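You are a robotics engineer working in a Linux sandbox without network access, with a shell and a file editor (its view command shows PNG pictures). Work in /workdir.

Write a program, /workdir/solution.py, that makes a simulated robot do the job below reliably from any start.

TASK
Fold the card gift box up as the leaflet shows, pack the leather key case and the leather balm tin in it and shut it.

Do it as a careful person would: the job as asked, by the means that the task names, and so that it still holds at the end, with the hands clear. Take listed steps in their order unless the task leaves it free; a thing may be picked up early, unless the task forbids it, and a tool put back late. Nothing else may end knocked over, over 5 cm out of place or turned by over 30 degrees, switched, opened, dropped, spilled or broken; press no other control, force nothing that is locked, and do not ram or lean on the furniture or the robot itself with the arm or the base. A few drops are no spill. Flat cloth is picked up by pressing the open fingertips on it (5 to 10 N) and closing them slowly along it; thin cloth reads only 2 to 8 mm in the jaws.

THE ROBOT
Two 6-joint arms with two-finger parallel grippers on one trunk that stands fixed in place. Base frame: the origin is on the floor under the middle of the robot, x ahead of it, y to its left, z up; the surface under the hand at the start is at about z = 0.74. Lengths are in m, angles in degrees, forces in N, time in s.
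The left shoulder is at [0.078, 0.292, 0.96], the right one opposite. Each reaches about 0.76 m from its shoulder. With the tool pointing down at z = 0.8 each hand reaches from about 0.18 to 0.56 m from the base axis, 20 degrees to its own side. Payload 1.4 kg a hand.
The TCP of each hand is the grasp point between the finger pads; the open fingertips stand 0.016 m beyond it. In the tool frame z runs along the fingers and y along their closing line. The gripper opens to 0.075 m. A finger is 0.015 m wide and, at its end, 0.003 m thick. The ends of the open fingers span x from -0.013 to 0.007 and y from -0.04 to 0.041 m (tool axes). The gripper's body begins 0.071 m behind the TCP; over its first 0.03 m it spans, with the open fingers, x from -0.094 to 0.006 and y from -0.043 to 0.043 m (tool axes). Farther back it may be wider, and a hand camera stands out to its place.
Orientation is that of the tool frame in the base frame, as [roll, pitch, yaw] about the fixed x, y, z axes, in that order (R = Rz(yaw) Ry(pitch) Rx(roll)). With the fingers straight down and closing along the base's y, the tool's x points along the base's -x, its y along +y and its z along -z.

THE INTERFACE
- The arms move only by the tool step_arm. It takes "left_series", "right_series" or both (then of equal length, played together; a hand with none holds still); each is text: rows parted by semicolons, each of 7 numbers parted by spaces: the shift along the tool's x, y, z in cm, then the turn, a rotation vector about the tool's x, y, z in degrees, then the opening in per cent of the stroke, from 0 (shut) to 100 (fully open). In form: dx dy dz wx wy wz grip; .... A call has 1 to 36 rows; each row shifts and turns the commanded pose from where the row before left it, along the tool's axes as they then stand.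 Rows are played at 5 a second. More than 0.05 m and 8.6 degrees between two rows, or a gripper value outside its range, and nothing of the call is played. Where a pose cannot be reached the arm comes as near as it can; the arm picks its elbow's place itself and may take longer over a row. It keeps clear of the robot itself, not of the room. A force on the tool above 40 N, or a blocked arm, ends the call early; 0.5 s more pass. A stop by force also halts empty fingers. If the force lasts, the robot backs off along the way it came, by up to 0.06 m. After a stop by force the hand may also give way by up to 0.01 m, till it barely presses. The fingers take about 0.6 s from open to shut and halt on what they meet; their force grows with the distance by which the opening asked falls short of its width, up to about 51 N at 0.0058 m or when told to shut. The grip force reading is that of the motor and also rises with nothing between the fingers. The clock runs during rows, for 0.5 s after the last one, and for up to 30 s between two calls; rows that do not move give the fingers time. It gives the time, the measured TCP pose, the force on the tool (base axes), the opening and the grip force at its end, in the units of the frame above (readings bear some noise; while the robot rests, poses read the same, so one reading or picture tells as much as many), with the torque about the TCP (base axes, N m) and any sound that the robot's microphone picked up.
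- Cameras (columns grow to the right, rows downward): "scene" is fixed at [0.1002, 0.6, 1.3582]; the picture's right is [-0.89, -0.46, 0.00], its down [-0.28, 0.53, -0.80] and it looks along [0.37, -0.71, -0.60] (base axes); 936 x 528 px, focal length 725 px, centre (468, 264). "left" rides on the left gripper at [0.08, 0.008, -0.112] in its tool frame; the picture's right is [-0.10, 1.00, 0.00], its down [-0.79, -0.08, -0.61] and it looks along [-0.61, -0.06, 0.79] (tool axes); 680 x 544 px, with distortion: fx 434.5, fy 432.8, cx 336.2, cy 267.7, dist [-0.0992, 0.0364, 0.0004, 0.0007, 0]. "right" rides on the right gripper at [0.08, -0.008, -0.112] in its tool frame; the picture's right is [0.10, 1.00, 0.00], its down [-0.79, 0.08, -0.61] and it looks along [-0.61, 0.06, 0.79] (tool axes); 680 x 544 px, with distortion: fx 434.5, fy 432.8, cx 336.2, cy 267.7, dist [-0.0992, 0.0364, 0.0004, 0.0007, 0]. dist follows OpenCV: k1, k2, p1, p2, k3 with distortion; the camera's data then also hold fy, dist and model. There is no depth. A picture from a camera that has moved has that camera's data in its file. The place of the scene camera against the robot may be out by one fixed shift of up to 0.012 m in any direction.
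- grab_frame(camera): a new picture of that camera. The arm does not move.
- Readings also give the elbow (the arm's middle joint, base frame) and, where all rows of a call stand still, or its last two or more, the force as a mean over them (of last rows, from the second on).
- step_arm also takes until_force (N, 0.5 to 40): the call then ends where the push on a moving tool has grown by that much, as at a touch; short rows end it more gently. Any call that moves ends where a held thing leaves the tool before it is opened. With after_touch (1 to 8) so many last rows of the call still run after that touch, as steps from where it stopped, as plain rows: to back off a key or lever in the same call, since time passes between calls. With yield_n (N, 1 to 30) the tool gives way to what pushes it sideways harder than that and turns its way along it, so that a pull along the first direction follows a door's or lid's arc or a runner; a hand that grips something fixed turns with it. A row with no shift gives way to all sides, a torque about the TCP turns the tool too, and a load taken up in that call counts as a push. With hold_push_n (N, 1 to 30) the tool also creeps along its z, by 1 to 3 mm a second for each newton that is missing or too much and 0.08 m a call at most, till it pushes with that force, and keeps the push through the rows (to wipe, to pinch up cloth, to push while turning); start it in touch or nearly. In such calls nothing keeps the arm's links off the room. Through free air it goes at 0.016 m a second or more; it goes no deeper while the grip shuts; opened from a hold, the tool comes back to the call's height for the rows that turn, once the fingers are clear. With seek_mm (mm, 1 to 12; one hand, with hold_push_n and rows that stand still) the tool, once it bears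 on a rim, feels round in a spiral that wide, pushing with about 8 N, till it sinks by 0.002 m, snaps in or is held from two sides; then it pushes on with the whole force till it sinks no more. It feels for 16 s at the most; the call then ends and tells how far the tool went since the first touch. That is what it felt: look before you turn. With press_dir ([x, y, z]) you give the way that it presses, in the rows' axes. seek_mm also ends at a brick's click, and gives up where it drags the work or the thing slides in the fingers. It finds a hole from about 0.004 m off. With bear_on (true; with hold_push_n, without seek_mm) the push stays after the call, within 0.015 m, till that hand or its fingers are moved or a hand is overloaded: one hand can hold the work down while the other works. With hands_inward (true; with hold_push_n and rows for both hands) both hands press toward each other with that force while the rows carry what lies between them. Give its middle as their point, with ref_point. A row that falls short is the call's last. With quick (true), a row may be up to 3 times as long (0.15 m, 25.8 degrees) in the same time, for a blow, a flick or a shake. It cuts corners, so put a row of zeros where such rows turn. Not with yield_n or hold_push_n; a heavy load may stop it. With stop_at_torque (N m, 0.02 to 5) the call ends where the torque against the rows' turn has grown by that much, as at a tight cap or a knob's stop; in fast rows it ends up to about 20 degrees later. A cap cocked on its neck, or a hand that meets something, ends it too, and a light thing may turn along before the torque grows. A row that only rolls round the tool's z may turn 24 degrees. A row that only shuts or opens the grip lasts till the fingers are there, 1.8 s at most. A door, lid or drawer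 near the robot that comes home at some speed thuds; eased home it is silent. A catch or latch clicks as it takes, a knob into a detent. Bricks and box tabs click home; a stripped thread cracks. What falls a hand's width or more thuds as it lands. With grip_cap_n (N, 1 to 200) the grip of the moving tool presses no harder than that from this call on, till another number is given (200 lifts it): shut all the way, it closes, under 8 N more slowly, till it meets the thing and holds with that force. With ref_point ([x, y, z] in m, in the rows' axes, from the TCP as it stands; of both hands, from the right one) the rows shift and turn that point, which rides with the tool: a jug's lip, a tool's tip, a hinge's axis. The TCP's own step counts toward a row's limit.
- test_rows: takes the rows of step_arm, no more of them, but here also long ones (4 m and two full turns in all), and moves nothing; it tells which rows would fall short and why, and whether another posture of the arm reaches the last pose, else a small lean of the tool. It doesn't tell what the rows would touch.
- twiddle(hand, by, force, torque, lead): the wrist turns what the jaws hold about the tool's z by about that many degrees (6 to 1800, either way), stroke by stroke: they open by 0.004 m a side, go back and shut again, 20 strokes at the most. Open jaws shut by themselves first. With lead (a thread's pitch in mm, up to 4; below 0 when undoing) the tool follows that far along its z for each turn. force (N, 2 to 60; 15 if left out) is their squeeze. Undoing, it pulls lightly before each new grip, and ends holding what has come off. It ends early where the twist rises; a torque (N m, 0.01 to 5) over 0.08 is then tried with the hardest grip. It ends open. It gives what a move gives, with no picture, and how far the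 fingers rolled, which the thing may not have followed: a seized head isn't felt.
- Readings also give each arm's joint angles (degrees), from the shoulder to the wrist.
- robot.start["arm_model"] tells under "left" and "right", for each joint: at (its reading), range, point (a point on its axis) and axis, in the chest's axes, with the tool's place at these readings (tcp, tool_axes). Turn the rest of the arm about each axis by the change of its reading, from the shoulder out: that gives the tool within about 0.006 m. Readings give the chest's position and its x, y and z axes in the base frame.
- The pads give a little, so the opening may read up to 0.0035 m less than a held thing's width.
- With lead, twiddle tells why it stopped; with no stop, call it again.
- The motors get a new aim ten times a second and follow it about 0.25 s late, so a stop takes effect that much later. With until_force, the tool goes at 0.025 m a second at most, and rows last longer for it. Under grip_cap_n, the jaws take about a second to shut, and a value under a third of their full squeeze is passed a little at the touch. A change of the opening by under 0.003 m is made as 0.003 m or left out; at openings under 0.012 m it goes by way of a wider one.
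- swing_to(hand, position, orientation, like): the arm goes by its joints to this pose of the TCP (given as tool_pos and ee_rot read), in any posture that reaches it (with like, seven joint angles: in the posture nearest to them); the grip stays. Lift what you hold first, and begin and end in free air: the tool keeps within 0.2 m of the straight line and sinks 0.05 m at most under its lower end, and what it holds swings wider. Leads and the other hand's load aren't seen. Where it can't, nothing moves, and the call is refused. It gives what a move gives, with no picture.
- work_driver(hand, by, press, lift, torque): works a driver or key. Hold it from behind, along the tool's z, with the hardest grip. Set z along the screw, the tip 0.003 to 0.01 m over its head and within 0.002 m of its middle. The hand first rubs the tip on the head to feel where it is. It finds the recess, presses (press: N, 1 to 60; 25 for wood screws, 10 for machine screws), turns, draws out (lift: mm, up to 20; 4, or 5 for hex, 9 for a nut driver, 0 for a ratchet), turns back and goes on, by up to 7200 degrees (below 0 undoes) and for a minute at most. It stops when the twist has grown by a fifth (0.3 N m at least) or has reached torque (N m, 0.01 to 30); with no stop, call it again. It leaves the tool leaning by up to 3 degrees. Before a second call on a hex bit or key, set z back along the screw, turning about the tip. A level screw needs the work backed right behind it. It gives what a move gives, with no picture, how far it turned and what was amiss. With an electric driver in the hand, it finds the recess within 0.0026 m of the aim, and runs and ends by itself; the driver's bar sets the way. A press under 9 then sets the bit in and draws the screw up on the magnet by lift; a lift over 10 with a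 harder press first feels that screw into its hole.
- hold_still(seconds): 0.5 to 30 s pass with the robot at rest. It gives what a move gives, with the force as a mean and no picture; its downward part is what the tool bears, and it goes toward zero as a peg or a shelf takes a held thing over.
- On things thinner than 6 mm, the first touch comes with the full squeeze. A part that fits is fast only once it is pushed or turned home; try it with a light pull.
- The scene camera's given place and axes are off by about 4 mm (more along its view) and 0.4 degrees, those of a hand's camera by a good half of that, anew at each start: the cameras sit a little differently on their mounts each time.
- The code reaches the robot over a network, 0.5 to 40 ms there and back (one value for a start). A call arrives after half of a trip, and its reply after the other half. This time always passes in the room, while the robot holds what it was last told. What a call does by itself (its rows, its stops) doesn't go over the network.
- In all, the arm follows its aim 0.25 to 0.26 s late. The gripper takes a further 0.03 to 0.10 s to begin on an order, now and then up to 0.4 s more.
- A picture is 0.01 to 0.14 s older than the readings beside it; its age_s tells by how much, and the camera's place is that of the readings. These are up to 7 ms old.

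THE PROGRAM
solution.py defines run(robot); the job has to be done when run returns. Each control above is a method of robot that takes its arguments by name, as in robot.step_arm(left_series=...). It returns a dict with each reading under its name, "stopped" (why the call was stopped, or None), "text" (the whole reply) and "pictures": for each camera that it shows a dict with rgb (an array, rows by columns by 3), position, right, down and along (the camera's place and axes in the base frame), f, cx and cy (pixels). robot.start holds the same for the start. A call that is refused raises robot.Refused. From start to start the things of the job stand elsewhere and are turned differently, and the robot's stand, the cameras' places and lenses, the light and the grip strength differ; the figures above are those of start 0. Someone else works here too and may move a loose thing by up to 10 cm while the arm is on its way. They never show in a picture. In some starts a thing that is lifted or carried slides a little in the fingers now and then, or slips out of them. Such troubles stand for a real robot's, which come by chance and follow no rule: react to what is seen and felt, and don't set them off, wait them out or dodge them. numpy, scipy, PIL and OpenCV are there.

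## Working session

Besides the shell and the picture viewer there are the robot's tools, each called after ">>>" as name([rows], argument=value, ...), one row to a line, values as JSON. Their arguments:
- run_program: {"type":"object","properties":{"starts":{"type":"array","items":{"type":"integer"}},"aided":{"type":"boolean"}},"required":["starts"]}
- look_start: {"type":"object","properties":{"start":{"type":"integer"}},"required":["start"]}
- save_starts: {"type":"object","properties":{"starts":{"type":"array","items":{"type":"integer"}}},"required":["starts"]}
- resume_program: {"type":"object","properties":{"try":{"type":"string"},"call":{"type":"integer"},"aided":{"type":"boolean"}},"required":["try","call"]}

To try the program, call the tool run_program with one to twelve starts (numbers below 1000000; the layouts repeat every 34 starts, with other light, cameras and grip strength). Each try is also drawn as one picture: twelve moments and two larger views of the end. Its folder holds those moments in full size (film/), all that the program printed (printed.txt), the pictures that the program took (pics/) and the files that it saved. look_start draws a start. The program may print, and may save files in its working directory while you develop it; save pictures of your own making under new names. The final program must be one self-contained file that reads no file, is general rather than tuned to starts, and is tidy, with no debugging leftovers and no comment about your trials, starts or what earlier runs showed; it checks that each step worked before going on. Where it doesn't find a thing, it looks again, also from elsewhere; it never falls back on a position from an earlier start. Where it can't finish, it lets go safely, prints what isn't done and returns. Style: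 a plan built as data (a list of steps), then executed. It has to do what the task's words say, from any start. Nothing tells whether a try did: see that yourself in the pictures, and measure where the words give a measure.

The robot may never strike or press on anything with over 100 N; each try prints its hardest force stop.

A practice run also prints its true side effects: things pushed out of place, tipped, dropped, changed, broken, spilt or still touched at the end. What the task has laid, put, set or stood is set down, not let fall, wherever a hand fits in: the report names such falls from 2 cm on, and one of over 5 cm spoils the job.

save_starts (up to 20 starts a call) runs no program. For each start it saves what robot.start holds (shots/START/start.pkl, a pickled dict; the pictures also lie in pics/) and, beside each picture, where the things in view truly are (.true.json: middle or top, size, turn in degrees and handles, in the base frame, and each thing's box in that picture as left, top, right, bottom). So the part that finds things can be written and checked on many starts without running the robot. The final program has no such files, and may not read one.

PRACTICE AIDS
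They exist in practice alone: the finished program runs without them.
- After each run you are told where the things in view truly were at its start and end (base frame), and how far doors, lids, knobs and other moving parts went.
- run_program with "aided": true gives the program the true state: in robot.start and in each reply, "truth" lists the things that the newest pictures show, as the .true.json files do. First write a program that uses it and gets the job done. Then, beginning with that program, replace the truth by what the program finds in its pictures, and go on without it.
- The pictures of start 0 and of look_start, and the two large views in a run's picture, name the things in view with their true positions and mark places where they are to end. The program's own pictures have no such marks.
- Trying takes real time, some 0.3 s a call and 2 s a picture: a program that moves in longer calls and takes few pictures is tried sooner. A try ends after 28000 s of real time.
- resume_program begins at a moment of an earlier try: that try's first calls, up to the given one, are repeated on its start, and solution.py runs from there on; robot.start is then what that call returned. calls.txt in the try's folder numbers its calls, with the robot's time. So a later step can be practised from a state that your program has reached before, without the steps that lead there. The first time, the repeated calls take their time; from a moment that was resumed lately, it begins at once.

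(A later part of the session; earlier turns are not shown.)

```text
start 9: the program ran to its end; ended at 1008 s after 431 calls; force stops 1, the hardest at 40 N; side effects: none; picture: runs/050_start9/film.png
truly, at the start (base frame, m): card gift box middle [0.448, -0.058, 0.741], turned 148.0 degrees; leather key case middle [0.567, 0.209, 0.75], turned -21.0 degrees; card gift box inside top [0.447, -0.059, 0.743], turned 148.0 degrees; leather balm tin middle [0.443, 0.249, 0.75], turned -82.0 degrees; card gift box lid flap middle [0.311, -0.28, 0.741], turned to 0.0 degrees (shut 90.0, open 0.0); card gift box left lid wing middle [0.438, -0.266, 0.741], turned to 0.0 degrees (shut 90.0, open 0.0); card gift box lid middle [0.354, -0.21, 0.741], turned to -0.0 degrees (shut 90.0, open 0.0); card gift box right lid wing middle [0.267, -0.16, 0.741], turned to 0.0 degrees (shut 90.0, open 0.0); card gift box back wall middle [0.4, -0.136, 0.741], turned to -0.0 degrees (shut 90.0, open 0.0); card gift box left back ear middle [0.495, -0.195, 0.741], turned to 0.0 degrees (shut 90.0, open 0.0); card gift box right back ear middle [0.305, -0.077, 0.741], turned to 0.0 degrees (shut 90.0, open 0.0)
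truly, at the end (base frame, m): card gift box middle [0.409, -0.001, 0.741], turned 178.0 degrees; leather key case middle [0.445, 0.005, 0.753], turned -92.0 degrees; card gift box inside top [0.409, -0.003, 0.743], turned 178.0 degrees; leather balm tin middle [0.379, 0.032, 0.753], turned -175.0 degrees; card gift box right lid wing middle [0.326, -0.058, 0.837], turned to 92.0 degrees (shut 90.0, open 0.0); card gift box lid middle [0.407, -0.08, 0.84], turned to 56.2 degrees (shut 90.0, open 0.0); card gift box lid flap middle [0.407, -0.058, 0.919], turned to -11.8 degrees (shut 90.0, open 0.0); card gift box right back ear middle [0.35, -0.063, 0.766], turned to 89.5 degrees (shut 90.0, open 0.0); card gift box wall top middle [0.411, 0.062, 0.792], turned to 93.5 degrees (shut 90.0, open 0.0)
truly, parts that move: card gift box lid flap turns from 90 (shut) to 0 (open) degrees: 0 at the start, -64.1 to 104.7 on the way, -11.8 at the end; card gift box left lid wing turns from 90 (shut) to 0 (open) degrees: 0 at the start, 0 to 161.1 on the way, 94.2 at the end; card gift box lid turns from 90 (shut) to 0 (open) degrees: -0 at the start, -0.3 to 93.2 on the way, 56.2 at the end; card gift box right lid wing turns from 90 (shut) to 0 (open) degrees: 0 at the start, 0 to 158.9 on the way, 92 at the end; card gift box back wall turns from 90 (shut) to 0 (open) degrees: -0 at the start, -1.6 to 90.6 on the way, 53.1 at the end; card gift box left back ear turns from 90 (shut) to 0 (open) degrees: 0 at the start, -32.3 to 150.6 on the way, 88.3 at the end; card gift box right back ear turns from 90 (shut) to 0 (open) degrees: 0 at the start, -25.5 to 155.6 on the way, 89.5 at the end; card gift box right front ear turns from 90 (shut) to 0 (open) degrees: -0 at the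 start, -25.2 to 152.6 on the way, 89.6 at the end
Trying to fold one side up: the side- has not come up
Trying to shut the box: the flap does not go in
While letting go: the robot stopped early (stopped in row 10 (right hand): the force on the tool passed its limit at 40 N (the readings are from after the stop); the commanded pose is now the measured one)
Trying to shut the box: the lid has sprung open
Trying to shut the box: the lid does not swing over

start 23: the program ran to its end; ended at 1019 s after 422 calls; force stops 0; side effects: none; picture: runs/050_start23/film.png
truly, at the start (base frame, m): card gift box middle [0.363, -0.088, 0.741], turned 9.0 degrees; leather key case middle [0.464, 0.281, 0.75], turned -162.0 degrees; card gift box inside top [0.363, -0.086, 0.743], turned 9.0 degrees; leather balm tin middle [0.325, 0.278, 0.75], turned -61.0 degrees; card gift box left side middle [0.252, -0.106, 0.741], turned to -0.0 degrees (shut 90.0, open 0.0); card gift box back wall middle [0.348, 0.003, 0.741], turned to -0.0 degrees (shut 90.0, open 0.0); card gift box front wall middle [0.378, -0.179, 0.741], turned to -0.0 degrees (shut 90.0, open 0.0); card gift box left back ear middle [0.237, -0.016, 0.741], turned to 0.0 degrees (shut 90.0, open 0.0); card gift box left front ear middle [0.268, -0.198, 0.741], turned to -0.0 degrees (shut 90.0, open 0.0); card gift box wall top middle [0.383, -0.208, 0.741], turned to -0.0 degrees (shut 90.0, open 0.0); card gift box right side middle [0.474, -0.07, 0.741], turned to -0.0 degrees (shut 90.0, open 0.0); card gift box inner wall middle [0.387, -0.236, 0.741], turned to -0.0 degrees (shut 90.0, open 0.0); card gift box right back ear middle [0.458, 0.021, 0.741], turned to 0.0 degrees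 (shut 90.0, open 0.0); card gift box lid middle [0.334, 0.089, 0.741], turned to -0.0 degrees (shut 90.0, open 0.0); card gift box right front ear middle [0.489, -0.161, 0.741], turned to -0.0 degrees (shut 90.0, open 0.0); card gift box left lid wing middle [0.234, 0.075, 0.741], turned to 0.0 degrees (shut 90.0, open 0.0)
truly, at the end (base frame, m): card gift box middle [0.364, 0.023, 0.741], turned 164.0 degrees; leather key case middle [0.399, 0.02, 0.753], turned 74.0 degrees; card gift box inside top [0.363, 0.021, 0.743], turned 164.0 degrees; leather balm tin middle [0.336, 0.064, 0.753], turned -173.0 degrees; card gift box lid flap middle [0.341, -0.059, 0.921], turned to -14.4 degrees (shut 90.0, open 0.0); card gift box right front ear middle [0.326, 0.099, 0.767], turned to 89.6 degrees (shut 90.0, open 0.0); card gift box lid middle [0.338, -0.066, 0.839], turned to 53.0 degrees (shut 90.0, open 0.0); card gift box wall top middle [0.381, 0.084, 0.792], turned to 92.0 degrees (shut 90.0, open 0.0); card gift box front wall middle [0.382, 0.087, 0.767], turned to 89.4 degrees (shut 90.0, open 0.0); card gift box inner wall middle [0.38, 0.08, 0.767], turned to 87.2 degrees (shut 90.0, open 0.0); card gift box left lid wing middle [0.423, -0.07, 0.839], turned to 88.0 degrees (shut 90.0, open 0.0); card gift box right lid wing middle [0.264, -0.025, 0.839], turned to 88.0 degrees (shut 90.0, open 0.0); card gift box right side middle [0.281, 0.047, 0.767], turned to 89.8 degrees (shut 90.0, open 0.0)
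truly, parts that move: card gift box left side turns from 90 (shut) to 0 (open) degrees: -0 at the start, -0 to 147.5 on the way, 89.8 at the end; card gift box back wall turns from 90 (shut) to 0 (open) degrees: -0 at the start, -1.6 to 90.6 on the way, 46.1 at the end; card gift box front wall turns from 90 (shut) to 0 (open) degrees: -0 at the start, -3.5 to 90.6 on the way, 89.4 at the end; card gift box left back ear turns from 90 (shut) to 0 (open) degrees: 0 at the start, -26.2 to 155.4 on the way, 88.5 at the end; card gift box left front ear turns from 90 (shut) to 0 (open) degrees: -0 at the start, -25.9 to 140.7 on the way, 89.6 at the end; card gift box wall top turns from 90 (shut) to 0 (open) degrees: -0 at the start, -0.1 to 97.4 on the way, 92 at the end; card gift box right side turns from 90 (shut) to 0 (open) degrees: -0 at the start, -0 to 149 on the way, 89.8 at the end; card gift box inner wall turns from 90 (shut) to 0 (open) degrees: -0 at the start, -0.1 to 100.6 on the way, 87.2 at the end
Trying to shut the box: the flap does not go in
Trying to shut the box: the robot stopped early (out of reach)
Trying to shut the box: the lid has sprung open

start 24: the program ran to its end; ended at 1053 s after 438 calls; force stops 0; side effects: none; picture: runs/050_start24/film.png
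truly, at the start (base frame, m): card gift box middle [0.5, -0.179, 0.741], turned -156.0 degrees; leather key case middle [0.592, 0.123, 0.75], turned -72.0 degrees; card gift box inside top [0.501, -0.18, 0.743], turned -156.0 degrees; leather balm tin middle [0.492, 0.094, 0.75], turned -81.0 degrees; card gift box inner wall middle [0.438, -0.042, 0.741], turned to -0.0 degrees (shut 90.0, open 0.0); card gift box right lid wing middle [0.484, -0.386, 0.741], turned to 0.0 degrees (shut 90.0, open 0.0); card gift box wall top middle [0.45, -0.068, 0.741], turned to -0.0 degrees (shut 90.0, open 0.0); card gift box right back ear middle [0.436, -0.308, 0.741], turned to 0.0 degrees (shut 90.0, open 0.0); card gift box front wall middle [0.462, -0.095, 0.741], turned to -0.0 degrees (shut 90.0, open 0.0); card gift box left front ear middle [0.564, -0.048, 0.741], turned to -0.0 degrees (shut 90.0, open 0.0); card gift box right front ear middle [0.36, -0.141, 0.741], turned to -0.0 degrees (shut 90.0, open 0.0); card gift box lid flap middle [0.609, -0.417, 0.741], turned to 0.0 degrees (shut 90.0, open 0.0); card gift box right side middle [0.398, -0.225, 0.741], turned to -0.0 degrees (shut 90.0, open 0.0); card gift box lid middle [0.574, -0.342, 0.741], turned to -0.0 degrees (shut 90.0, open 0.0); card gift box back wall middle [0.538, -0.263, 0.741], turned to -0.0 degrees (shut 90.0, open 0.0); card gift box left side middle [0.602, -0.132, 0.741], turned to -0.0 degrees (shut 90.0, open 0.0)
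truly, at the end (base frame, m): card gift box middle [0.504, 0.039, 0.741], turned 155.0 degrees; leather key case middle [0.545, 0.026, 0.753], turned 94.0 degrees; card gift box inside top [0.503, 0.037, 0.743], turned 155.0 degrees; leather balm tin middle [0.49, 0.071, 0.753], turned 121.0 degrees
truly, parts that move: card gift box inner wall turns from 90 (shut) to 0 (open) degrees: -0 at the start, -0 to 108.9 on the way, 93.7 at the end; card gift box right lid wing turns from 90 (shut) to 0 (open) degrees: 0 at the start, 0 to 159.1 on the way, 88 at the end; card gift box wall top turns from 90 (shut) to 0 (open) degrees: -0 at the start, -0.1 to 97.4 on the way, 85.4 at the end; card gift box right back ear turns from 90 (shut) to 0 (open) degrees: 0 at the start, -27.6 to 155.1 on the way, 90.9 at the end; card gift box front wall turns from 90 (shut) to 0 (open) degrees: -0 at the start, -1.6 to 90.6 on the way, 89.5 at the end; card gift box left front ear turns from 90 (shut) to 0 (open) degrees: -0 at the start, -26.9 to 147.4 on the way, 89.6 at the end; card gift box right front ear turns from 90 (shut) to 0 (open) degrees: -0 at the start, -27.2 to 152.2 on the way, 89.6 at the end; card gift box lid flap turns from 90 (shut) to 0 (open) degrees: 0 at the start, -36.3 to 105.2 on the way, 6.3 at the end
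Trying to put the balm tin aside: the balm tin is not between the fingers
Trying to roll the front wall over the ears: the robot stopped early (stopped in row 15 (left hand): the arm was blocked; the commanded pose is now the measured one)
Trying to shut the box: the flap does not go in
Trying to shut the box: the lid does not swing over
Trying to shut the box: something is in the way of the left hand

start 26: the program ran to its end; ended at 896 s after 373 calls; force stops 0; side effects: none; picture: runs/050_start26/film.png
truly, at the start (base frame, m): card gift box middle [0.467, -0.198, 0.741], turned -12.0 degrees; leather key case middle [0.637, 0.137, 0.75], turned -71.0 degrees; card gift box inside top [0.468, -0.196, 0.743], turned -12.0 degrees; leather balm tin middle [0.533, 0.134, 0.75], turned -120.0 degrees; card gift box left side middle [0.358, -0.174, 0.741], turned to -0.0 degrees (shut 90.0, open 0.0); card gift box left back ear middle [0.377, -0.085, 0.741], turned to 0.0 degrees (shut 90.0, open 0.0); card gift box left front ear middle [0.339, -0.265, 0.741], turned to -0.0 degrees (shut 90.0, open 0.0); card gift box back wall middle [0.487, -0.107, 0.741], turned to -0.0 degrees (shut 90.0, open 0.0); card gift box front wall middle [0.448, -0.288, 0.741], turned to -0.0 degrees (shut 90.0, open 0.0); card gift box wall top middle [0.442, -0.316, 0.741], turned to -0.0 degrees (shut 90.0, open 0.0); card gift box left lid wing middle [0.406, 0.002, 0.741], turned to 0.0 degrees (shut 90.0, open 0.0); card gift box inner wall middle [0.436, -0.344, 0.741], turned to -0.0 degrees (shut 90.0, open 0.0); card gift box lid middle [0.505, -0.022, 0.741], turned to -0.0 degrees (shut 90.0, open 0.0); card gift box right side middle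 [0.577, -0.221, 0.741], turned to -0.0 degrees (shut 90.0, open 0.0); card gift box right back ear middle [0.596, -0.131, 0.741], turned to 0.0 degrees (shut 90.0, open 0.0); card gift box right front ear middle [0.558, -0.311, 0.741], turned to -0.0 degrees (shut 90.0, open 0.0)
truly, at the end (base frame, m): card gift box middle [0.408, 0.014, 0.741], turned -180.0 degrees; card gift box right front ear middle [0.351, 0.077, 0.767], turned to 89.6 degrees (shut 90.0, open 0.0); card gift box wall top middle [0.408, 0.078, 0.793], turned to 85.4 degrees (shut 90.0, open 0.0); card gift box front wall middle [0.408, 0.081, 0.767], turned to 89.5 degrees (shut 90.0, open 0.0)
truly, parts that move: card gift box left side turns from 90 (shut) to 0 (open) degrees: -0 at the start, -0 to 148.3 on the way, 89.8 at the end; card gift box left back ear turns from 90 (shut) to 0 (open) degrees: 0 at the start, -27.8 to 144.6 on the way, 89.5 at the end; card gift box left front ear turns from 90 (shut) to 0 (open) degrees: -0 at the start, -27.8 to 144.5 on the way, 89.6 at the end; card gift box back wall turns from 90 (shut) to 0 (open) degrees: -0 at the start, -1.4 to 90.5 on the way, 87.7 at the end; card gift box front wall turns from 90 (shut) to 0 (open) degrees: -0 at the start, -1.8 to 90.5 on the way, 89.5 at the end; card gift box wall top turns from 90 (shut) to 0 (open) degrees: -0 at the start, -0.1 to 97.6 on the way, 85.4 at the end; card gift box left lid wing turns from 90 (shut) to 0 (open) degrees: 0 at the start, 0 to 160.9 on the way, 93.9 at the end; card gift box inner wall turns from 90 (shut) to 0 (open) degrees: -0 at the start, -0.1 to 109.7 on the way, 93.8 at the end

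start 27: the program ran to its end; ended at 1005 s after 424 calls; force stops 1, the hardest at 40 N; side effects: none; picture: runs/050_start27/film.png
truly, at the start (base frame, m): card gift box middle [0.52, -0.066, 0.741], turned 163.0 degrees; leather key case middle [0.639, 0.24, 0.75], turned 111.0 degrees; card gift box inside top [0.519, -0.067, 0.743], turned 163.0 degrees; leather balm tin middle [0.544, 0.222, 0.75], turned -114.0 degrees; card gift box lid flap middle [0.446, -0.317, 0.741], turned to 0.0 degrees (shut 90.0, open 0.0); card gift box right lid wing middle [0.371, -0.212, 0.741], turned to 0.0 degrees (shut 90.0, open 0.0); card gift box lid middle [0.469, -0.238, 0.741], turned to -0.0 degrees (shut 90.0, open 0.0); card gift box left lid wing middle [0.565, -0.269, 0.741], turned to 0.0 degrees (shut 90.0, open 0.0); card gift box right back ear middle [0.386, -0.122, 0.741], turned to 0.0 degrees (shut 90.0, open 0.0); card gift box back wall middle [0.494, -0.154, 0.741], turned to -0.0 degrees (shut 90.0, open 0.0)
truly, at the end (base frame, m): card gift box middle [0.413, 0.026, 0.741], turned 131.0 degrees; leather key case middle [0.437, -0.006, 0.753], turned 37.0 degrees; card gift box inside top [0.412, 0.024, 0.743], turned 131.0 degrees; leather balm tin middle [0.414, 0.069, 0.753], turned -73.0 degrees; card gift box wall top middle [0.461, 0.067, 0.793], turned to 86.8 degrees (shut 90.0, open 0.0); card gift box inner wall middle [0.458, 0.065, 0.768], turned to 92.4 degrees (shut 90.0, open 0.0); card gift box front wall middle [0.463, 0.07, 0.767], turned to 89.4 degrees (shut 90.0, open 0.0); card gift box left side middle [0.47, -0.04, 0.767], turned to 89.9 degrees (shut 90.0, open 0.0); card gift box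 right side middle [0.356, 0.091, 0.767], turned to 90.2 degrees (shut 90.0, open 0.0); card gift box left back ear middle [0.403, -0.06, 0.767], turned to 87.7 degrees (shut 90.0, open 0.0); card gift box left lid wing middle [0.418, -0.077, 0.839], turned to 93.3 degrees (shut 90.0, open 0.0); card gift box lid middle [0.351, -0.029, 0.841], turned to 53.8 degrees (shut 90.0, open 0.0); card gift box back wall middle [0.351, -0.029, 0.761], turned to 50.9 degrees (shut 90.0, open 0.0); card gift box right back ear middle [0.327, 0.027, 0.767], turned to 89.2 degrees (shut 90.0, open 0.0); card gift box right lid wing middle [0.311, 0.045, 0.839], turned to 89.6 degrees (shut 90.0, open 0.0); card gift box lid flap middle [0.365, -0.017, 0.921], turned to -5.3 degrees (shut 90.0, open 0.0)
truly, parts that move: card gift box lid flap turns from 90 (shut) to 0 (open) degrees: 0 at the start, -35.1 to 104.9 on the way, -5.3 at the end; card gift box right lid wing turns from 90 (shut) to 0 (open) degrees: 0 at the start, 0 to 157.5 on the way, 89.6 at the end; card gift box lid turns from 90 (shut) to 0 (open) degrees: -0 at the start, -0.3 to 92.7 on the way, 53.8 at the end; card gift box left lid wing turns from 90 (shut) to 0 (open) degrees: 0 at the start, 0 to 163.7 on the way, 93.3 at the end; card gift box right back ear turns from 90 (shut) to 0 (open) degrees: 0 at the start, -26.2 to 155.4 on the way, 89.2 at the end; card gift box back wall turns from 90 (shut) to 0 (open) degrees: -0 at the start, -1.4 to 90.5 on the way, 50.9 at the end; card gift box right front ear turns from 90 (shut) to 0 (open) degrees: -0 at the start, -25.9 to 152.9 on the way, 89.6 at the end; card gift box right side turns from 90 (shut) to 0 (open) degrees: -0 at the start, -0 to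 147.4 on the way, 90.2 at the end
Trying to roll the front wall over the ears: the robot stopped early (stopped in row 14 (left hand): the arm was blocked; the commanded pose is now the measured one)
Trying to fold the near wing: the robot stopped early (stopped in row 10 (right hand): the force on the tool passed its limit at 40 N (the readings are from after the stop); the commanded pose is now the measured one)
Trying to shut the box: the flap does not go in
Trying to shut the box: the lid does not swing over
Trying to shut the box: the robot stopped early (out of reach)
While letting go: the robot stopped early (out of reach)

start 10: the program ran to its end; ended at 1121 s after 469 calls; force stops 0; side effects: none; picture: runs/050_start10/film.png
truly, at the start (base frame, m): card gift box middle [0.483, 0.036, 0.741], turned -177.0 degrees; leather key case middle [0.642, 0.298, 0.75], turned -112.0 degrees; card gift box inside top [0.483, 0.034, 0.743], turned -177.0 degrees; leather balm tin middle [0.507, 0.284, 0.75], turned -108.0 degrees; card gift box right back ear middle [0.375, -0.061, 0.741], turned to 0.0 degrees (shut 90.0, open 0.0); card gift box right side middle [0.371, 0.031, 0.741], turned to -0.0 degrees (shut 90.0, open 0.0); card gift box right lid wing middle [0.39, -0.151, 0.741], turned to 0.0 degrees (shut 90.0, open 0.0); card gift box right front ear middle [0.367, 0.123, 0.741], turned to -0.0 degrees (shut 90.0, open 0.0); card gift box back wall middle [0.487, -0.057, 0.741], turned to -0.0 degrees (shut 90.0, open 0.0); card gift box lid middle [0.491, -0.143, 0.741], turned to -0.0 degrees (shut 90.0, open 0.0); card gift box front wall middle [0.479, 0.128, 0.741], turned to -0.0 degrees (shut 90.0, open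 0.0); card gift box lid flap middle [0.494, -0.226, 0.741], turned to 0.0 degrees (shut 90.0, open 0.0); card gift box wall top middle [0.478, 0.157, 0.741], turned to -0.0 degrees (shut 90.0, open 0.0); card gift box inner wall middle [0.476, 0.185, 0.741], turned to -0.0 degrees (shut 90.0, open 0.0); card gift box left back ear middle [0.599, -0.051, 0.741], turned to 0.0 degrees (shut 90.0, open 0.0); card gift box left side middle [0.595, 0.041, 0.741], turned to -0.0 degrees (shut 90.0, open 0.0)
truly, at the end (base frame, m): card gift box middle [0.497, 0.251, 0.741], turned 154.0 degrees; leather key case middle [0.532, 0.241, 0.753], turned -118.0 degrees; card gift box inside top [0.496, 0.249, 0.743], turned 154.0 degrees; leather balm tin middle [0.468, 0.285, 0.753], turned 131.0 degrees; card gift box right lid wing middle [0.395, 0.231, 0.839], turned to 90.2 degrees (shut 90.0, open 0.0); card gift box right side middle [0.42, 0.289, 0.767], turned to 91.5 degrees (shut 90.0, open 0.0); card gift box right front ear middle [0.474, 0.333, 0.766], turned to 89.6 degrees (shut 90.0, open 0.0); card gift box lid flap middle [0.469, 0.195, 0.921], turned to -7.0 degrees (shut 90.0, open 0.0); card gift box right back ear middle [0.417, 0.22, 0.766], turned to 91.1 degrees (shut 90.0, open 0.0); card gift box wall top middle [0.525, 0.308, 0.792], turned to 93.6 degrees (shut 90.0, open 0.0); card gift box lid middle [0.46, 0.178, 0.841], turned to 53.9 degrees (shut 90.0, open 0.0); card gift box front wall middle [0.526, 0.311, 0.767], turned to 89.5 degrees (shut 90.0, open 0.0); card gift box inner wall middle [0.523, 0.304, 0.767], turned to 85.6 degrees (shut 90.0, open 0.0); card gift box back wall middle [0.46, 0.177, 0.762], turned to 51.5 degrees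 (shut 90.0, open 0.0); card gift box left lid wing middle [0.543, 0.158, 0.839], turned to 87.1 degrees (shut 90.0, open 0.0); card gift box left back ear middle [0.52, 0.169, 0.767], turned to 90.2 degrees (shut 90.0, open 0.0)
truly, parts that move: card gift box right back ear turns from 90 (shut) to 0 (open) degrees: 0 at the start, -16.5 to 155.4 on the way, 91.1 at the end; card gift box right side turns from 90 (shut) to 0 (open) degrees: -0 at the start, -0 to 143.8 on the way, 91.5 at the end; card gift box right lid wing turns from 90 (shut) to 0 (open) degrees: 0 at the start, 0 to 161 on the way, 90.2 at the end; card gift box right front ear turns from 90 (shut) to 0 (open) degrees: -0 at the start, -16.2 to 152.4 on the way, 89.6 at the end; card gift box back wall turns from 90 (shut) to 0 (open) degrees: -0 at the start, -2.1 to 90.5 on the way, 51.5 at the end; card gift box lid turns from 90 (shut) to 0 (open) degrees: -0 at the start, -1.8 to 92.3 on the way, 53.9 at the end; card gift box front wall turns from 90 (shut) to 0 (open) degrees: -0 at the start, -2.2 to 90.6 on the way, 89.5 at the end; card gift box lid flap turns from 90 (shut) to 0 (open) degrees: 0 at the start, -54.2 to 103.7 on the way, -7 at the end
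Trying to put the key case aside: the key case is not between the fingers
Trying to shut the box: the flap does not go in
Trying to shut the box: the flap does not go in
Trying to shut the box: the flap does not go in

start 31: the program ran to its end; ended at 645 s after 266 calls; force stops 0; side effects: none; picture: runs/050_start31/film.png
truly, at the start (base frame, m): card gift box middle [0.534, -0.169, 0.741], turned 173.0 degrees; leather key case middle [0.633, 0.062, 0.75], turned 161.0 degrees; card gift box inside top [0.533, -0.17, 0.743], turned 173.0 degrees; leather balm tin middle [0.471, 0.056, 0.75], turned -90.0 degrees; card gift box right back ear middle [0.411, -0.246, 0.741], turned to 0.0 degrees (shut 90.0, open 0.0); card gift box right side middle [0.422, -0.155, 0.741], turned to -0.0 degrees (shut 90.0, open 0.0); card gift box right lid wing middle [0.411, -0.337, 0.741], turned to 0.0 degrees (shut 90.0, open 0.0); card gift box right front ear middle [0.434, -0.063, 0.741], turned to -0.0 degrees (shut 90.0, open 0.0); card gift box back wall middle [0.522, -0.26, 0.741], turned to -0.0 degrees (shut 90.0, open 0.0); card gift box lid middle [0.512, -0.347, 0.741], turned to -0.0 degrees (shut 90.0, open 0.0); card gift box front wall middle [0.545, -0.077, 0.741], turned to -0.0 degrees (shut 90.0, open 0.0); card gift box lid flap middle [0.502, -0.428, 0.741], turned to 0.0 degrees (shut 90.0, open 0.0); card gift box wall top middle [0.548, -0.048, 0.741], turned to -0.0 degrees (shut 90.0, open 0.0); card gift box inner wall middle [0.552, -0.02, 0.741], turned to -0.0 degrees (shut 90.0, open 0.0); card gift box left back ear middle [0.634, -0.273, 0.741], turned to 0.0 degrees (shut 90.0, open 0.0); card gift box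 left lid wing middle [0.612, -0.362, 0.741], turned to 0.0 degrees (shut 90.0, open 0.0)
truly, at the end (base frame, m): card gift box middle [0.405, -0.025, 0.742], turned -179.0 degrees; leather key case middle [0.495, 0.374, 0.75], turned -177.0 degrees; card gift box inside top [0.405, -0.027, 0.743], turned -179.0 degrees; card gift box lid flap middle [0.409, -0.287, 0.742], turned to 0.1 degrees (shut 90.0, open 0.0); card gift box right lid wing middle [0.307, -0.209, 0.742], turned to 0.2 degrees (shut 90.0, open 0.0); card gift box lid middle [0.408, -0.205, 0.742], turned to -0.0 degrees (shut 90.0, open 0.0); card gift box right back ear middle [0.348, -0.089, 0.768], turned to 90.3 degrees (shut 90.0, open 0.0); card gift box left lid wing middle [0.509, -0.206, 0.742], turned to 0.4 degrees (shut 90.0, open 0.0); card gift box back wall middle [0.407, -0.118, 0.742], turned to -0.1 degrees (shut 90.0, open 0.0)
truly, parts that move: card gift box right back ear turns from 90 (shut) to 0 (open) degrees: 0 at the start, -25.7 to 154.4 on the way, 90.3 at the end; card gift box right side turns from 90 (shut) to 0 (open) degrees: -0 at the start, -0 to 147.2 on the way, 88.3 at the end; card gift box right lid wing turns from 90 (shut) to 0 (open) degrees: 0 at the start, 0 to 0.2 on the way, 0.2 at the end; card gift box right front ear turns from 90 (shut) to 0 (open) degrees: -0 at the start, -25.4 to 152.2 on the way, 89.6 at the end; card gift box back wall turns from 90 (shut) to 0 (open) degrees: -0 at the start, -2.6 to 0.7 on the way, -0.1 at the end; card gift box lid turns from 90 (shut) to 0 (open) degrees: -0 at the start, -0.2 to 1.9 on the way, -0 at the end; card gift box front wall turns from 90 (shut) to 0 (open) degrees: -0 at the start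, -1.6 to 90 on the way, 89.5 at the end; card gift box lid flap turns from 90 (shut) to 0 (open) degrees: 0 at the start, 0 to 0.1 on the way, 0.1 at the end
Trying to roll the front wall over the ears: the inner wall is not between the fingers
Trying to press its tabs home: the tabs have not clicked home
Trying to press its tabs home: the tabs have not clicked home
Trying to press its tabs home: the tabs have not clicked home

start 2: the program ran to its end; ended at 1143 s after 467 calls; force stops 3, the hardest at 41 N; side effects: none; picture: runs/050_start2/film.png
truly, at the start (base frame, m): card gift box middle [0.433, -0.108, 0.741], turned 141.0 degrees; leather key case middle [0.572, 0.154, 0.75], turned 80.0 degrees; card gift box inside top [0.432, -0.109, 0.743], turned 141.0 degrees; leather balm tin middle [0.47, 0.189, 0.75], turned -113.0 degrees; card gift box lid flap middle [0.27, -0.312, 0.741], turned to 0.0 degrees (shut 90.0, open 0.0); card gift box left lid wing middle [0.398, -0.313, 0.741], turned to 0.0 degrees (shut 90.0, open 0.0); card gift box lid middle [0.321, -0.248, 0.741], turned to -0.0 degrees (shut 90.0, open 0.0); card gift box right lid wing middle [0.241, -0.187, 0.741], turned to 0.0 degrees (shut 90.0, open 0.0); card gift box left back ear middle [0.463, -0.249, 0.741], turned to 0.0 degrees (shut 90.0, open 0.0); card gift box back wall middle [0.376, -0.18, 0.741], turned to -0.0 degrees (shut 90.0, open 0.0); card gift box right back ear middle [0.288, -0.11, 0.741], turned to 0.0 degrees (shut 90.0, open 0.0); card gift box left side middle [0.521, -0.178, 0.741], turned to -0.0 degrees (shut 90.0, open 0.0)
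truly, at the end (base frame, m): card gift box middle [0.357, 0.05, 0.741], turned 133.0 degrees; leather key case middle [0.386, 0.03, 0.753], turned -136.0 degrees; card gift box inside top [0.356, 0.049, 0.743], turned 133.0 degrees; leather balm tin middle [0.357, 0.095, 0.753], turned 111.0 degrees; card gift box right side middle [0.298, 0.113, 0.767], turned to 90.3 degrees (shut 90.0, open 0.0); card gift box right lid wing middle [0.257, 0.069, 0.837], turned to 89.6 degrees (shut 90.0, open 0.0); card gift box wall top middle [0.403, 0.094, 0.792], turned to 92.7 degrees (shut 90.0, open 0.0); card gift box front wall middle [0.406, 0.096, 0.767], turned to 89.5 degrees (shut 90.0, open 0.0); card gift box left lid wing middle [0.37, -0.05, 0.837], turned to 90.9 degrees (shut 90.0, open 0.0); card gift box inner wall middle [0.401, 0.091, 0.767], turned to 86.5 degrees (shut 90.0, open 0.0); card gift box right back ear middle [0.271, 0.048, 0.767], turned to 89.3 degrees (shut 90.0, open 0.0); card gift box lid flap middle [0.317, 0.012, 0.919], turned to -5.6 degrees (shut 90.0, open 0.0)
truly, parts that move: card gift box lid flap turns from 90 (shut) to 0 (open) degrees: 0 at the start, -33.4 to 105.8 on the way, -5.6 at the end; card gift box left lid wing turns from 90 (shut) to 0 (open) degrees: 0 at the start, 0 to 161.1 on the way, 90.9 at the end; card gift box lid turns from 90 (shut) to 0 (open) degrees: -0 at the start, -0.4 to 92.8 on the way, 56.2 at the end; card gift box right lid wing turns from 90 (shut) to 0 (open) degrees: 0 at the start, 0 to 158.1 on the way, 89.6 at the end; card gift box left back ear turns from 90 (shut) to 0 (open) degrees: 0 at the start, -26.9 to 149.8 on the way, 87.8 at the end; card gift box back wall turns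 from 90 (shut) to 0 (open) degrees: -0 at the start, -1.5 to 90.5 on the way, 52 at the end; card gift box right back ear turns from 90 (shut) to 0 (open) degrees: 0 at the start, -26.8 to 155.5 on the way, 89.3 at the end; card gift box left side turns from 90 (shut) to 0 (open) degrees: -0 at the start, -0 to 147.8 on the way, 90.3 at the end
Trying to fold one side up: the robot stopped early (stopped in row 6 (right hand): the force on the tool passed its limit at 40 N (the readings are from after the stop); the commanded pose is now the measured one)
Trying to fold one side up: the robot stopped early (stopped in row 3 (right hand): the force on the tool passed its limit at 40 N (the readings are from after the stop); the commanded pose is now the measured one)
Trying to shut the box: the lid has sprung open
Trying to shut the box: the lid has sprung open
Trying to shut the box: the robot stopped early (stopped in row 6 (right hand): the force on the tool passed its limit at 41 N (the readings are from after the stop); the commanded pose is now the measured one)

start 20: the program ran to its end; ended at 794 s after 324 calls; force stops 1, the hardest at 40 N; side effects: none; picture: runs/050_start20/film.png
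truly, at the start (base frame, m): card gift box middle [0.326, -0.162, 0.741], turned 147.0 degrees; leather key case middle [0.457, 0.083, 0.75], turned 175.0 degrees; card gift box inside top [0.325, -0.164, 0.743], turned 147.0 degrees; leather balm tin middle [0.341, 0.088, 0.75], turned -109.0 degrees; card gift box back wall middle [0.276, -0.24, 0.741], turned to -0.0 degrees (shut 90.0, open 0.0); card gift box right side middle [0.231, -0.102, 0.741], turned to -0.0 degrees (shut 90.0, open 0.0); card gift box right back ear middle [0.182, -0.179, 0.741], turned to 0.0 degrees (shut 90.0, open 0.0); card gift box front wall middle [0.376, -0.085, 0.741], turned to -0.0 degrees (shut 90.0, open 0.0); card gift box left side middle [0.42, -0.223, 0.741], turned to -0.0 degrees (shut 90.0, open 0.0); card gift box right front ear middle [0.282, -0.024, 0.741], turned to -0.0 degrees (shut 90.0, open 0.0); card gift box wall top middle [0.391, -0.061, 0.741], turned to -0.0 degrees (shut 90.0, open 0.0); card gift box left back ear middle [0.37, -0.3, 0.741], turned to 0.0 degrees (shut 90.0, open 0.0); card gift box lid middle [0.228, -0.313, 0.741], turned to -0.0 degrees (shut 90.0, open 0.0); card gift box right lid wing middle [0.142, -0.261, 0.741], turned to 0.0 degrees (shut 90.0, open 0.0); card gift box inner wall middle [0.407, -0.037, 0.741], turned to -0.0 degrees (shut 90.0, open 0.0); card gift box left front ear middle [0.47, -0.145, 0.741], turned to -0.0 degrees (shut 90.0, open 0.0)
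truly, at the end (base frame, m): card gift box middle [0.506, 0.096, 0.741], turned 140.0 degrees; leather key case middle [0.448, 0.375, 0.75], turned -179.0 degrees; card gift box inside top [0.505, 0.095, 0.743], turned 140.0 degrees; leather balm tin middle [0.344, 0.374, 0.75], turned -109.0 degrees; card gift box lid flap middle [0.362, -0.074, 0.859], turned to 0.8 degrees (shut 90.0, open 0.0); card gift box right side middle [0.439, 0.152, 0.767], turned to 88.9 degrees (shut 90.0, open 0.0); card gift box right lid wing middle [0.349, 0.035, 0.826], turned to 93.9 degrees (shut 90.0, open 0.0)
truly, parts that move: card gift box back wall turns from 90 (shut) to 0 (open) degrees: -0 at the start, -3 to 90.5 on the way, 37.4 at the end; card gift box right side turns from 90 (shut) to 0 (open) degrees: -0 at the start, -0 to 147.6 on the way, 88.9 at the end; card gift box right back ear turns from 90 (shut) to 0 (open) degrees: 0 at the start, -26.8 to 155.5 on the way, 88.8 at the end; card gift box front wall turns from 90 (shut) to 0 (open) degrees: -0 at the start, -1.7 to 90.4 on the way, 89.5 at the end; card gift box left side turns from 90 (shut) to 0 (open) degrees: -0 at the start, -0 to 149.2 on the way, 89 at the end; card gift box right front ear turns from 90 (shut) to 0 (open) degrees: -0 at the start, -26.4 to 152.7 on the way, 89.6 at the end; card gift box wall top turns from 90 (shut) to 0 (open) degrees: -0 at the start, -0.1 to 97.4 on the way, 82.9 at the end; card gift box left back ear turns from 90 (shut) to 0 (open) degrees: 0 at the start, -31 to 148 on the way, 85 at the end
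Trying to roll the front wall over the ears: the robot stopped early (stopped in row 17 (left hand): the arm was blocked; the commanded pose is now the measured one)
Trying to fold the far wing: the robot stopped early (stopped in row 10 (right hand): the force on the tool passed its limit at 40 N (the readings are from after the stop); the commanded pose is now the measured one)
Trying to fold the far wing: the right hand cannot reach there
Trying to fold the far wing: the left hand has missed the wall
```

View /workdir/runs/050_start26/film.png

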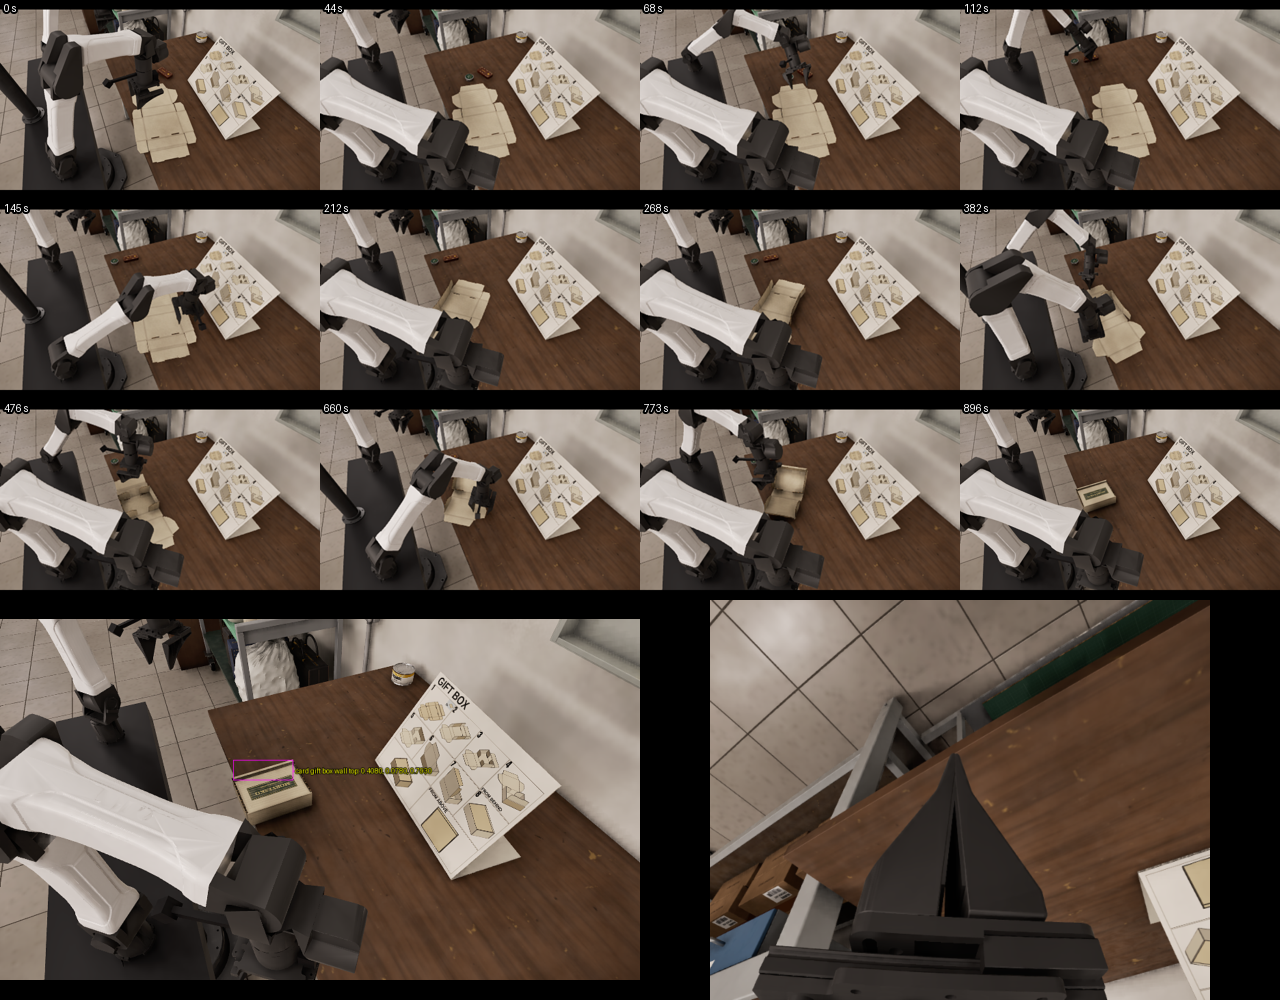

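```bash
cd /workdir; cat dev/brief.py; cat src/z_dev.py; python3 dev/brief.py 050_start26 "shut the box"
```

```text
"""Short form of a run's logs: brief.py RUN [from-step-text [to-step-text]]; with a range, all lines of it."""
import sys,glob,re
for d in sorted(glob.glob('/workdir/runs/%s*'%sys.argv[1])):
    L=open(d+'/log.txt').read().split('\n');print('==',d.split('/')[-1])
    if len(sys.argv)>2:
        on=False
        for l in L:
            if l.startswith('STEP'):
                if sys.argv[2] in l: on=True
                elif on and (len(sys.argv)<4 or sys.argv[3] in l): break
            if on and 'TEXT' not in l[:9] or on and 'heard' in l: print(re.sub(r' +',' ',l.replace('; the commanded pose is now the measured one',''))[:160])
        continue
    out='';A={}
    for l in L:
        if l.startswith('STEP'): out+=' '.join('%s=%s'%kv for kv in A.items())+'\n'+l[5:].replace(' call ',' @').rsplit(' ',1)[0]+': ';A={}
        elif ' look ' in l:
            m=re.search(r'm(\S+) s\d+ \S+ \S+ \S+ (.*)\| err (\[.*\]) (\S+) (.*)m(\S+)',l)
            if m:
                e=[abs(int(x)) for x in m[3][1:-1].split()];da=[abs(int(a.split('=')[1])-int(b.split('=')[1])) for a,b in zip(m[2].split(),m[5].split())]
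                if max(e)>4 or abs(float(m[4]))>1.5 or max(da+[0])>7 or float(m[1])>.01: out+='<look%s m%s %s err%s %s true %s> '%(l.split()[0],m[1],m[2].strip(),m[3],m[4],m[5].strip())
            elif 'err' not in l:
                m=re.search(r'm(\S+) s\d+',l)
                if float(m[1])>.01: out+='<look%s m%s> '%(l.split()[0],m[1])
        elif 'calibrated' in l: out+='<%s> '%' '.join(l.split()[2:5])
        elif ' find ' in l: out+='<%s> '%' '.join(l.split()[4:5]+l.split('err')[1].split() if 'err' in l else l.split()[4:7])
        elif l.startswith(('PRINT','GAVE','DONE','Trace','  File')) or 'Error' in l: out+='\n    '+l[:190]+' '
        elif 'STOP' in l[:9] and 'held' in l: out+='(left) '
        elif 'heard' in l: out+='(%s) '%l.split('heard:')[1].strip()
        elif '|' in l: A.update(re.findall(r'([a-z]{1,2}[+-]?)=(-?\d+)',l.split('|')[-1]))
    print((out+' '.join('%s=%s'%kv for kv in A.items())).strip())


# ================================================================ development only
import pickle, sys, os, time, traceback
np.set_printoptions(precision=1, suppress=True, linewidth=200)
LOG=open('log.txt','w')
def log(*a): print(*a,file=LOG,flush=True)
_print=print
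def print(*a,**k):
    _print(*a,**k)
    if not k: _print('PRINT',*a,file=LOG,flush=True)
TRUE={'front':'front wall','top':'wall top','inner':'inner wall','back':'back wall','lid':'lid','flap':'lid flap'}
for _k,_w in(('+','right'),('-','left')): TRUE.update({'side'+_k:_w+' side','front ear'+_k:_w+' front ear','back ear'+_k:_w+' back ear','wing'+_k:_w+' lid wing'})
SHORT={n:(''.join(w[0] for w in n.split())+n[-1] if ' ' in n else n[0]+n[-1] if n[-1] in '+-' else n[:2]) for n in TRUE}
class Spy:
    def __init__(s,robot):
        s.robot=robot;s.calls=0;s.truth={};s.fresh={};s.start=robot.start;s.Refused=robot.Refused;s.t=0;s.take(robot.start);s.gauge=np.eye(4);s.shown={}
    def take(s,r):
        if 'truth' in r:
            s.fresh={t['name'].replace('card gift box ',''):t for t in r['truth']};s.truth.update(s.fresh)
        s.t=r.get('t',s.t)
    def __getattr__(s,n):
        def f(**k):
            r=getattr(s.robot,n)(**k);s.calls+=1;s.take(r)
            if n=='step_arm' and r['stopped']: log('   STOP',s.calls,r['stopped'][:150])
            if n!='grab_frame':
                for line in r['text'].split('\n'):
                    if any(w in line.lower() for w in('click','thud','sound','short','crack','heard','reach')): log('   TEXT',s.calls,line[:200])
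            return r
        return f
def true_box(spy):
    T=spy.truth;b=T['card gift box'];A={n:T[t]['now'] for n,t in TRUE.items() if t in T}
    if b['tilt']>25 and A.get('back',0)>20 and 'lid' in T and T['lid']['pivot'][2]<.748:
        N=[n for n in('back','lid','flap','wing+','wing-') if TRUE[n] in spy.fresh] or['back','lid']
        P=np.array([T[TRUE[n]]['pivot'][:2] for n in N])*1000;Q=np.array([{'lid':(0,117.6),'wing+':(82,179.3),'wing-':(-82,179.3)}.get(n,PANELS[n].hinge) for n in N],float)
        ax=T[TRUE[N[0]]]['axis'];y0=bearing(*ax[:2])+{'wing+':90,'wing-':-90}.get(N[0],0);p,q=P-P.mean(0),Q-Q.mean(0)
        yaw=bearing((p*q).sum()+3000*cos(y0),(q[:,0]*p[:,1]-q[:,1]*p[:,0]).sum()+3000*sin(y0))
        return Box(spy.gauge@box_at(*(P.mean(0)-turn(Z,yaw)[:2,:2]@Q.mean(0)),yaw),A,'back')
    P=[np.array(b['centre'][:2])*1000];Q=[(0,0)]
    for n in('side+','side-','front','back'):
        t=spy.fresh.get(TRUE[n])
        if t and 'card gift box' in spy.fresh: P.append(np.array(t['pivot'][:2])*1000);Q.append(PANELS[n].hinge)
    P,Q=np.array(P),np.array(Q,float);p,q=P-P.mean(0),Q-Q.mean(0)
    yaw=bearing((p*q).sum()+3000*cos(b['yaw']),(q[:,0]*p[:,1]-q[:,1]*p[:,0]).sum()+3000*sin(b['yaw']))
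    c=P.mean(0)-turn(Z,yaw)[:2,:2]@Q.mean(0)
    return Box(spy.gauge@box_at(*c,yaw),A)
def true_thing(spy,n):
    t=spy.truth.get('leather '+n);return t and spy.gauge@pose(np.array(t['centre'])*1000)@turn(Z,t['yaw'])
def aided(spy): return 'card gift box' in spy.truth
def where(box): return '%.0f %.0f %.0f%s'%(*box.place[:2,3],yaw_of(box.place)%360,'B'*(box.resting=='back'))
def angs(box,names): return ' '.join('%s=%.0f'%(SHORT[n],box.angles[n]) for n in names)
def v3(v): return '[%s]'%' '.join('%.0f'%x for x in np.round(v)+0)
def caller():
    f=sys._getframe(2);return '%s:%d'%(f.f_code.co_name,f.f_lineno-f.f_code.co_firstlineno)
def note(tag,*arms):
    spy=JOB.rig.robot
    if not aided(spy) and JOB.box is None: return
    t=true_box(spy) if aided(spy) else JOB.box;B=inv(t.place);b=spy.truth.get('card gift box',{})
    ch=[n for n,a in t.angles.items() if abs(a-spy.shown.get(n,0))>1.5];spy.shown.update({n:t.angles[n] for n in ch})
    log(' ',spy.calls,tag,*['%s%s a%s F%s g%.1f/%.0f'%(a.side[0].upper(),v3(carry(B,a.pose[:3,3])),v3(B[:3,:3]@(a.aim.pose-a.pose)[:3,3]),v3(B[:3,:3]@a.force),a.gap,a.squeeze) for a in arms],'|',where(t),angs(t,ch),'tilt%s'%b['tilt'] if b.get('tilt') else '')
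_play=Rig.play
def _logged(self,*ways,**o):
    c=caller()
    try: return _play(self,*ways,**o)
    finally:
        if c.split(':')[0] not in('park','hover','settle','overview','survey'): note(c,*[w.arm for w in ways])
Rig.play=_logged
_find_thing=find_thing
def find_thing(view,name,table,height=0.0):
    s,P=_find_thing(view,name,table,height);spy=JOB.rig.robot;T=true_thing(spy,name)
    if caller().startswith('find'): log(' ',spy.calls,'find',name,'%.2f'%s,v3(P[:2,3]),'%.0f'%yaw_of(P),*([] if T is None else['err',v3((P-T)[:2,3]),'%.0f'%(wrap(2*(yaw_of(P)-yaw_of(T)))/2*(name[0]=='k')),'z%.0f'%T[2,3]]))
    return s,P
_track=track_box
def track_box(view,sil,box,spread,creases):
    fit=_track(view,sil,box,spread,creases);spy=JOB.rig.robot;b=fit;extra=[]
    if aided(spy):
        t=true_box(spy);m=(0,190*(t.resting=='back'),0);extra=['| err',v3(carry(inv(t.place)@b.place,m)[:2]-m[:2]),'%.1f'%wrap(yaw_of(b.place)-yaw_of(t.place)),angs(t,creases),'m%.3f'%sil.misfit(t),'B'*(t.resting=='back')]
    log(' ',spy.calls,'look',view.stance.arm.side[0].upper(),'m%.3f s%.0f'%(sil.misfit(b),sil.score(b)),where(b),angs(b,creases),*extra)
    return fit
class Dev(Job):
    def view(self,arm):
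        v=Job.view(self,arm);spy=self.rig.robot
        os.makedirs('views',exist_ok=True);t=true_box(spy) if aided(spy) else None
        pickle.dump(dict(view={k:x for k,x in v.__dict__.items() if k not in('light','stance','pale','redness')},true=t and(t.place,t.angles,t.resting),prior=(self.box.place,dict(self.box.angles),self.box.resting) if self.box else None,table=self.table and tuple(self.table),things=dict(self.things)),open('views/%03d.pkl'%spy.calls,'wb'))
        return v
    def calibrate(self,sights,overview):
        miss=Job.calibrate(self,sights,overview);spy=self.rig.robot;extra=[]
        if aided(spy):
            spy.gauge=np.eye(4);spy.gauge=self.box.place@inv(true_box(spy).place);extra=['gauge',v3((self.box.place-inv(spy.gauge)@self.box.place)[:2,3]),'%.1f'%yaw_of(spy.gauge)]
        log(' ',spy.calls,'calibrated',len(sights),'miss %.2f'%miss,where(self.box),'table',v3([*self.table[:2],*self.table.leaflet[:2,3],yaw_of(self.table.leaflet)]),'line %.0f'%self.line,*extra,'lens',self.left.lens,self.right.lens)
        return miss
    def choose(self,arm,options,poses_for,beside=(),enough=12.0):
        o,r=self.roomiest(arm,options,poses_for,beside,enough);c=caller()
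        if not c.startswith('hover') or r<12: log('   chose',c,arm.side[0].upper(),re.sub(r'np.\w+\(|(\.\d+\)?)','',str(o)),'room %.0f'%r)
        if r<0: raise Failure('the %s hand cannot reach there'%arm.side)
        return o
    def carry_out(self,step):
        save(step.what);return Job.carry_out(self,step)
def plain(o):
    if isinstance(o,Box): return('BOX',o.place,o.angles,o.resting)
    if isinstance(o,Table): return('TABLE',*o)
    return o
def save(tag):
    spy=JOB.rig.robot
    d=dict(arms={s:dict(a.__dict__,aim=tuple(a.aim)) for s,a in JOB.rig.arms.items()},job={k:plain(v) for k,v in JOB.__dict__.items() if k not in('rig','left','right')},calls=spy.calls,truth=spy.truth,gauge=spy.gauge,what=tag)
    pickle.dump(d,open('state_%d.pkl'%spy.calls,'wb'));log('STEP',tag,'call',spy.calls,'t=%.0f'%spy.t,time.strftime('%H:%M:%S'))
def begin(robot,run_dir=None,call=None):
    global JOB
    spy=Spy(robot);JOB=Dev(spy);JOB.first=0
    if run_dir:
        d=pickle.load(open('/workdir/runs/%s/state_%d.pkl'%(run_dir,call),'rb'))
        for s,a in d['arms'].items(): JOB.rig.arms[s].__dict__.update(a,aim=Aim(*a['aim']))
        for k,v in d['job'].items():
            if k in('left','right'): continue
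            if isinstance(v,tuple) and len(v) and isinstance(v[0],str): v=Box(*v[1:]) if v[0]=='BOX' else Table(*v[1:]) if v[0]=='TABLE' else v
            setattr(JOB,k,v)
        spy.calls=d['calls'];spy.truth=d['truth']|spy.truth;spy.gauge=d.get('gauge',np.eye(4))
        JOB.first=next((i for i,s in enumerate(PLAN) if s.what==d.get('what')),0)
    return JOB
def go(j,last=99):
    for step in PLAN[j.first:last]:
        if not j.carry_out(step): log('GAVE UP',step.what);return
    save('end' if last>=len(PLAN) else PLAN[last].what)
    if last>=len(PLAN): j.withdraw();log('DONE',*([angs(true_box(j.rig.robot),TRUE)] if aided(j.rig.robot) else[]))
def run(robot):
    try: experiment(robot)
    except Exception: log(traceback.format_exc())
== 050_start26
STEP shut the box call 349 t=843 04:20:40
 351 look L m0.001 s2908 403 20 180 ba=37 li=-0 | err [2 1] 0.6 ba=39 li=-0 m0.001 
 chose shut:5 L (180, 0, 0) room 76
 chose shut:7 R (0, 0, 15) room 44
 352 shut:9 L[3 -60 64] a[-1 -1 0] F[0 -2 2] g0.0/38 R[16 267 115] a[-1 -3 1] F[0 0 1] g0.0/41 | 405 21 180 
 356 shut:13 L[6 -61 47] a[-4 1 7] F[1 -1 18] g0.0/39 R[15 181 63] a[1 -1 0] F[-2 0 0] g0.0/41 | 405 22 180 to=84 in=95 
 357 shut:19 R[16 9 88] a[0 -4 2] F[5 5 2] g0.0/40 | 405 22 180 ba=90 li=60 
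 358 shut:26 R[16 10 87] a[1 -2 1] F[-2 0 4] g0.0/40 L[3 -103 60] a[0 1 0] F[4 -2 1] g0.0/39 | 405 22 180 fl=58 
 359 shut:33 L[3 -59 54] a[-1 11 5] F[-2 -5 -2] g0.0/38 R[17 11 86] a[0 -4 2] F[-3 2 8] g0.0/41 | 405 21 180 ba=88 li=63 fl=78 
 360 shut:40 L[2 -47 49] a[0 11 10] F[2 -6 -2] g0.0/39 | 405 21 180 li=61 fl=99 
 361 shut:42 R[17 10 84] a[0 -5 -13] F[0 5 15] g0.0/41 | 405 21 180 ba=90 fl=102 
 362 shut:42 R[17 9 82] a[0 -6 -13] F[1 6 16] g0.0/41 | 405 21 180 
 363 shut:40 L[5 -42 41] a[-3 10 18] F[1 -4 -6] g0.0/38 | 405 21 180 li=73 fl=121 
 364 shut:42 R[16 8 60] a[0 -7 -3] F[0 5 17] g0.0/40 | 404 18 180 ba=87 li=86 fl=116 be-=89 
 365 shut:47 L[2 -120 113] a[0 -1 -3] F[0 1 -1] g0.0/39 R[17 11 49] a[0 -6 2] F[-1 0 14] g0.0/41 | 404 16 180 li=95 fl=85 
 367 shut:52 R[15 7 81] a[1 -1 -1] F[2 0 -4] g0.0/41 | 404 16 180 
 370 look L m0.000 s1100 405 16 180 ba=86 li=92 | err [-1 0] -0.1 ba=88 li=95 m0.000 
```

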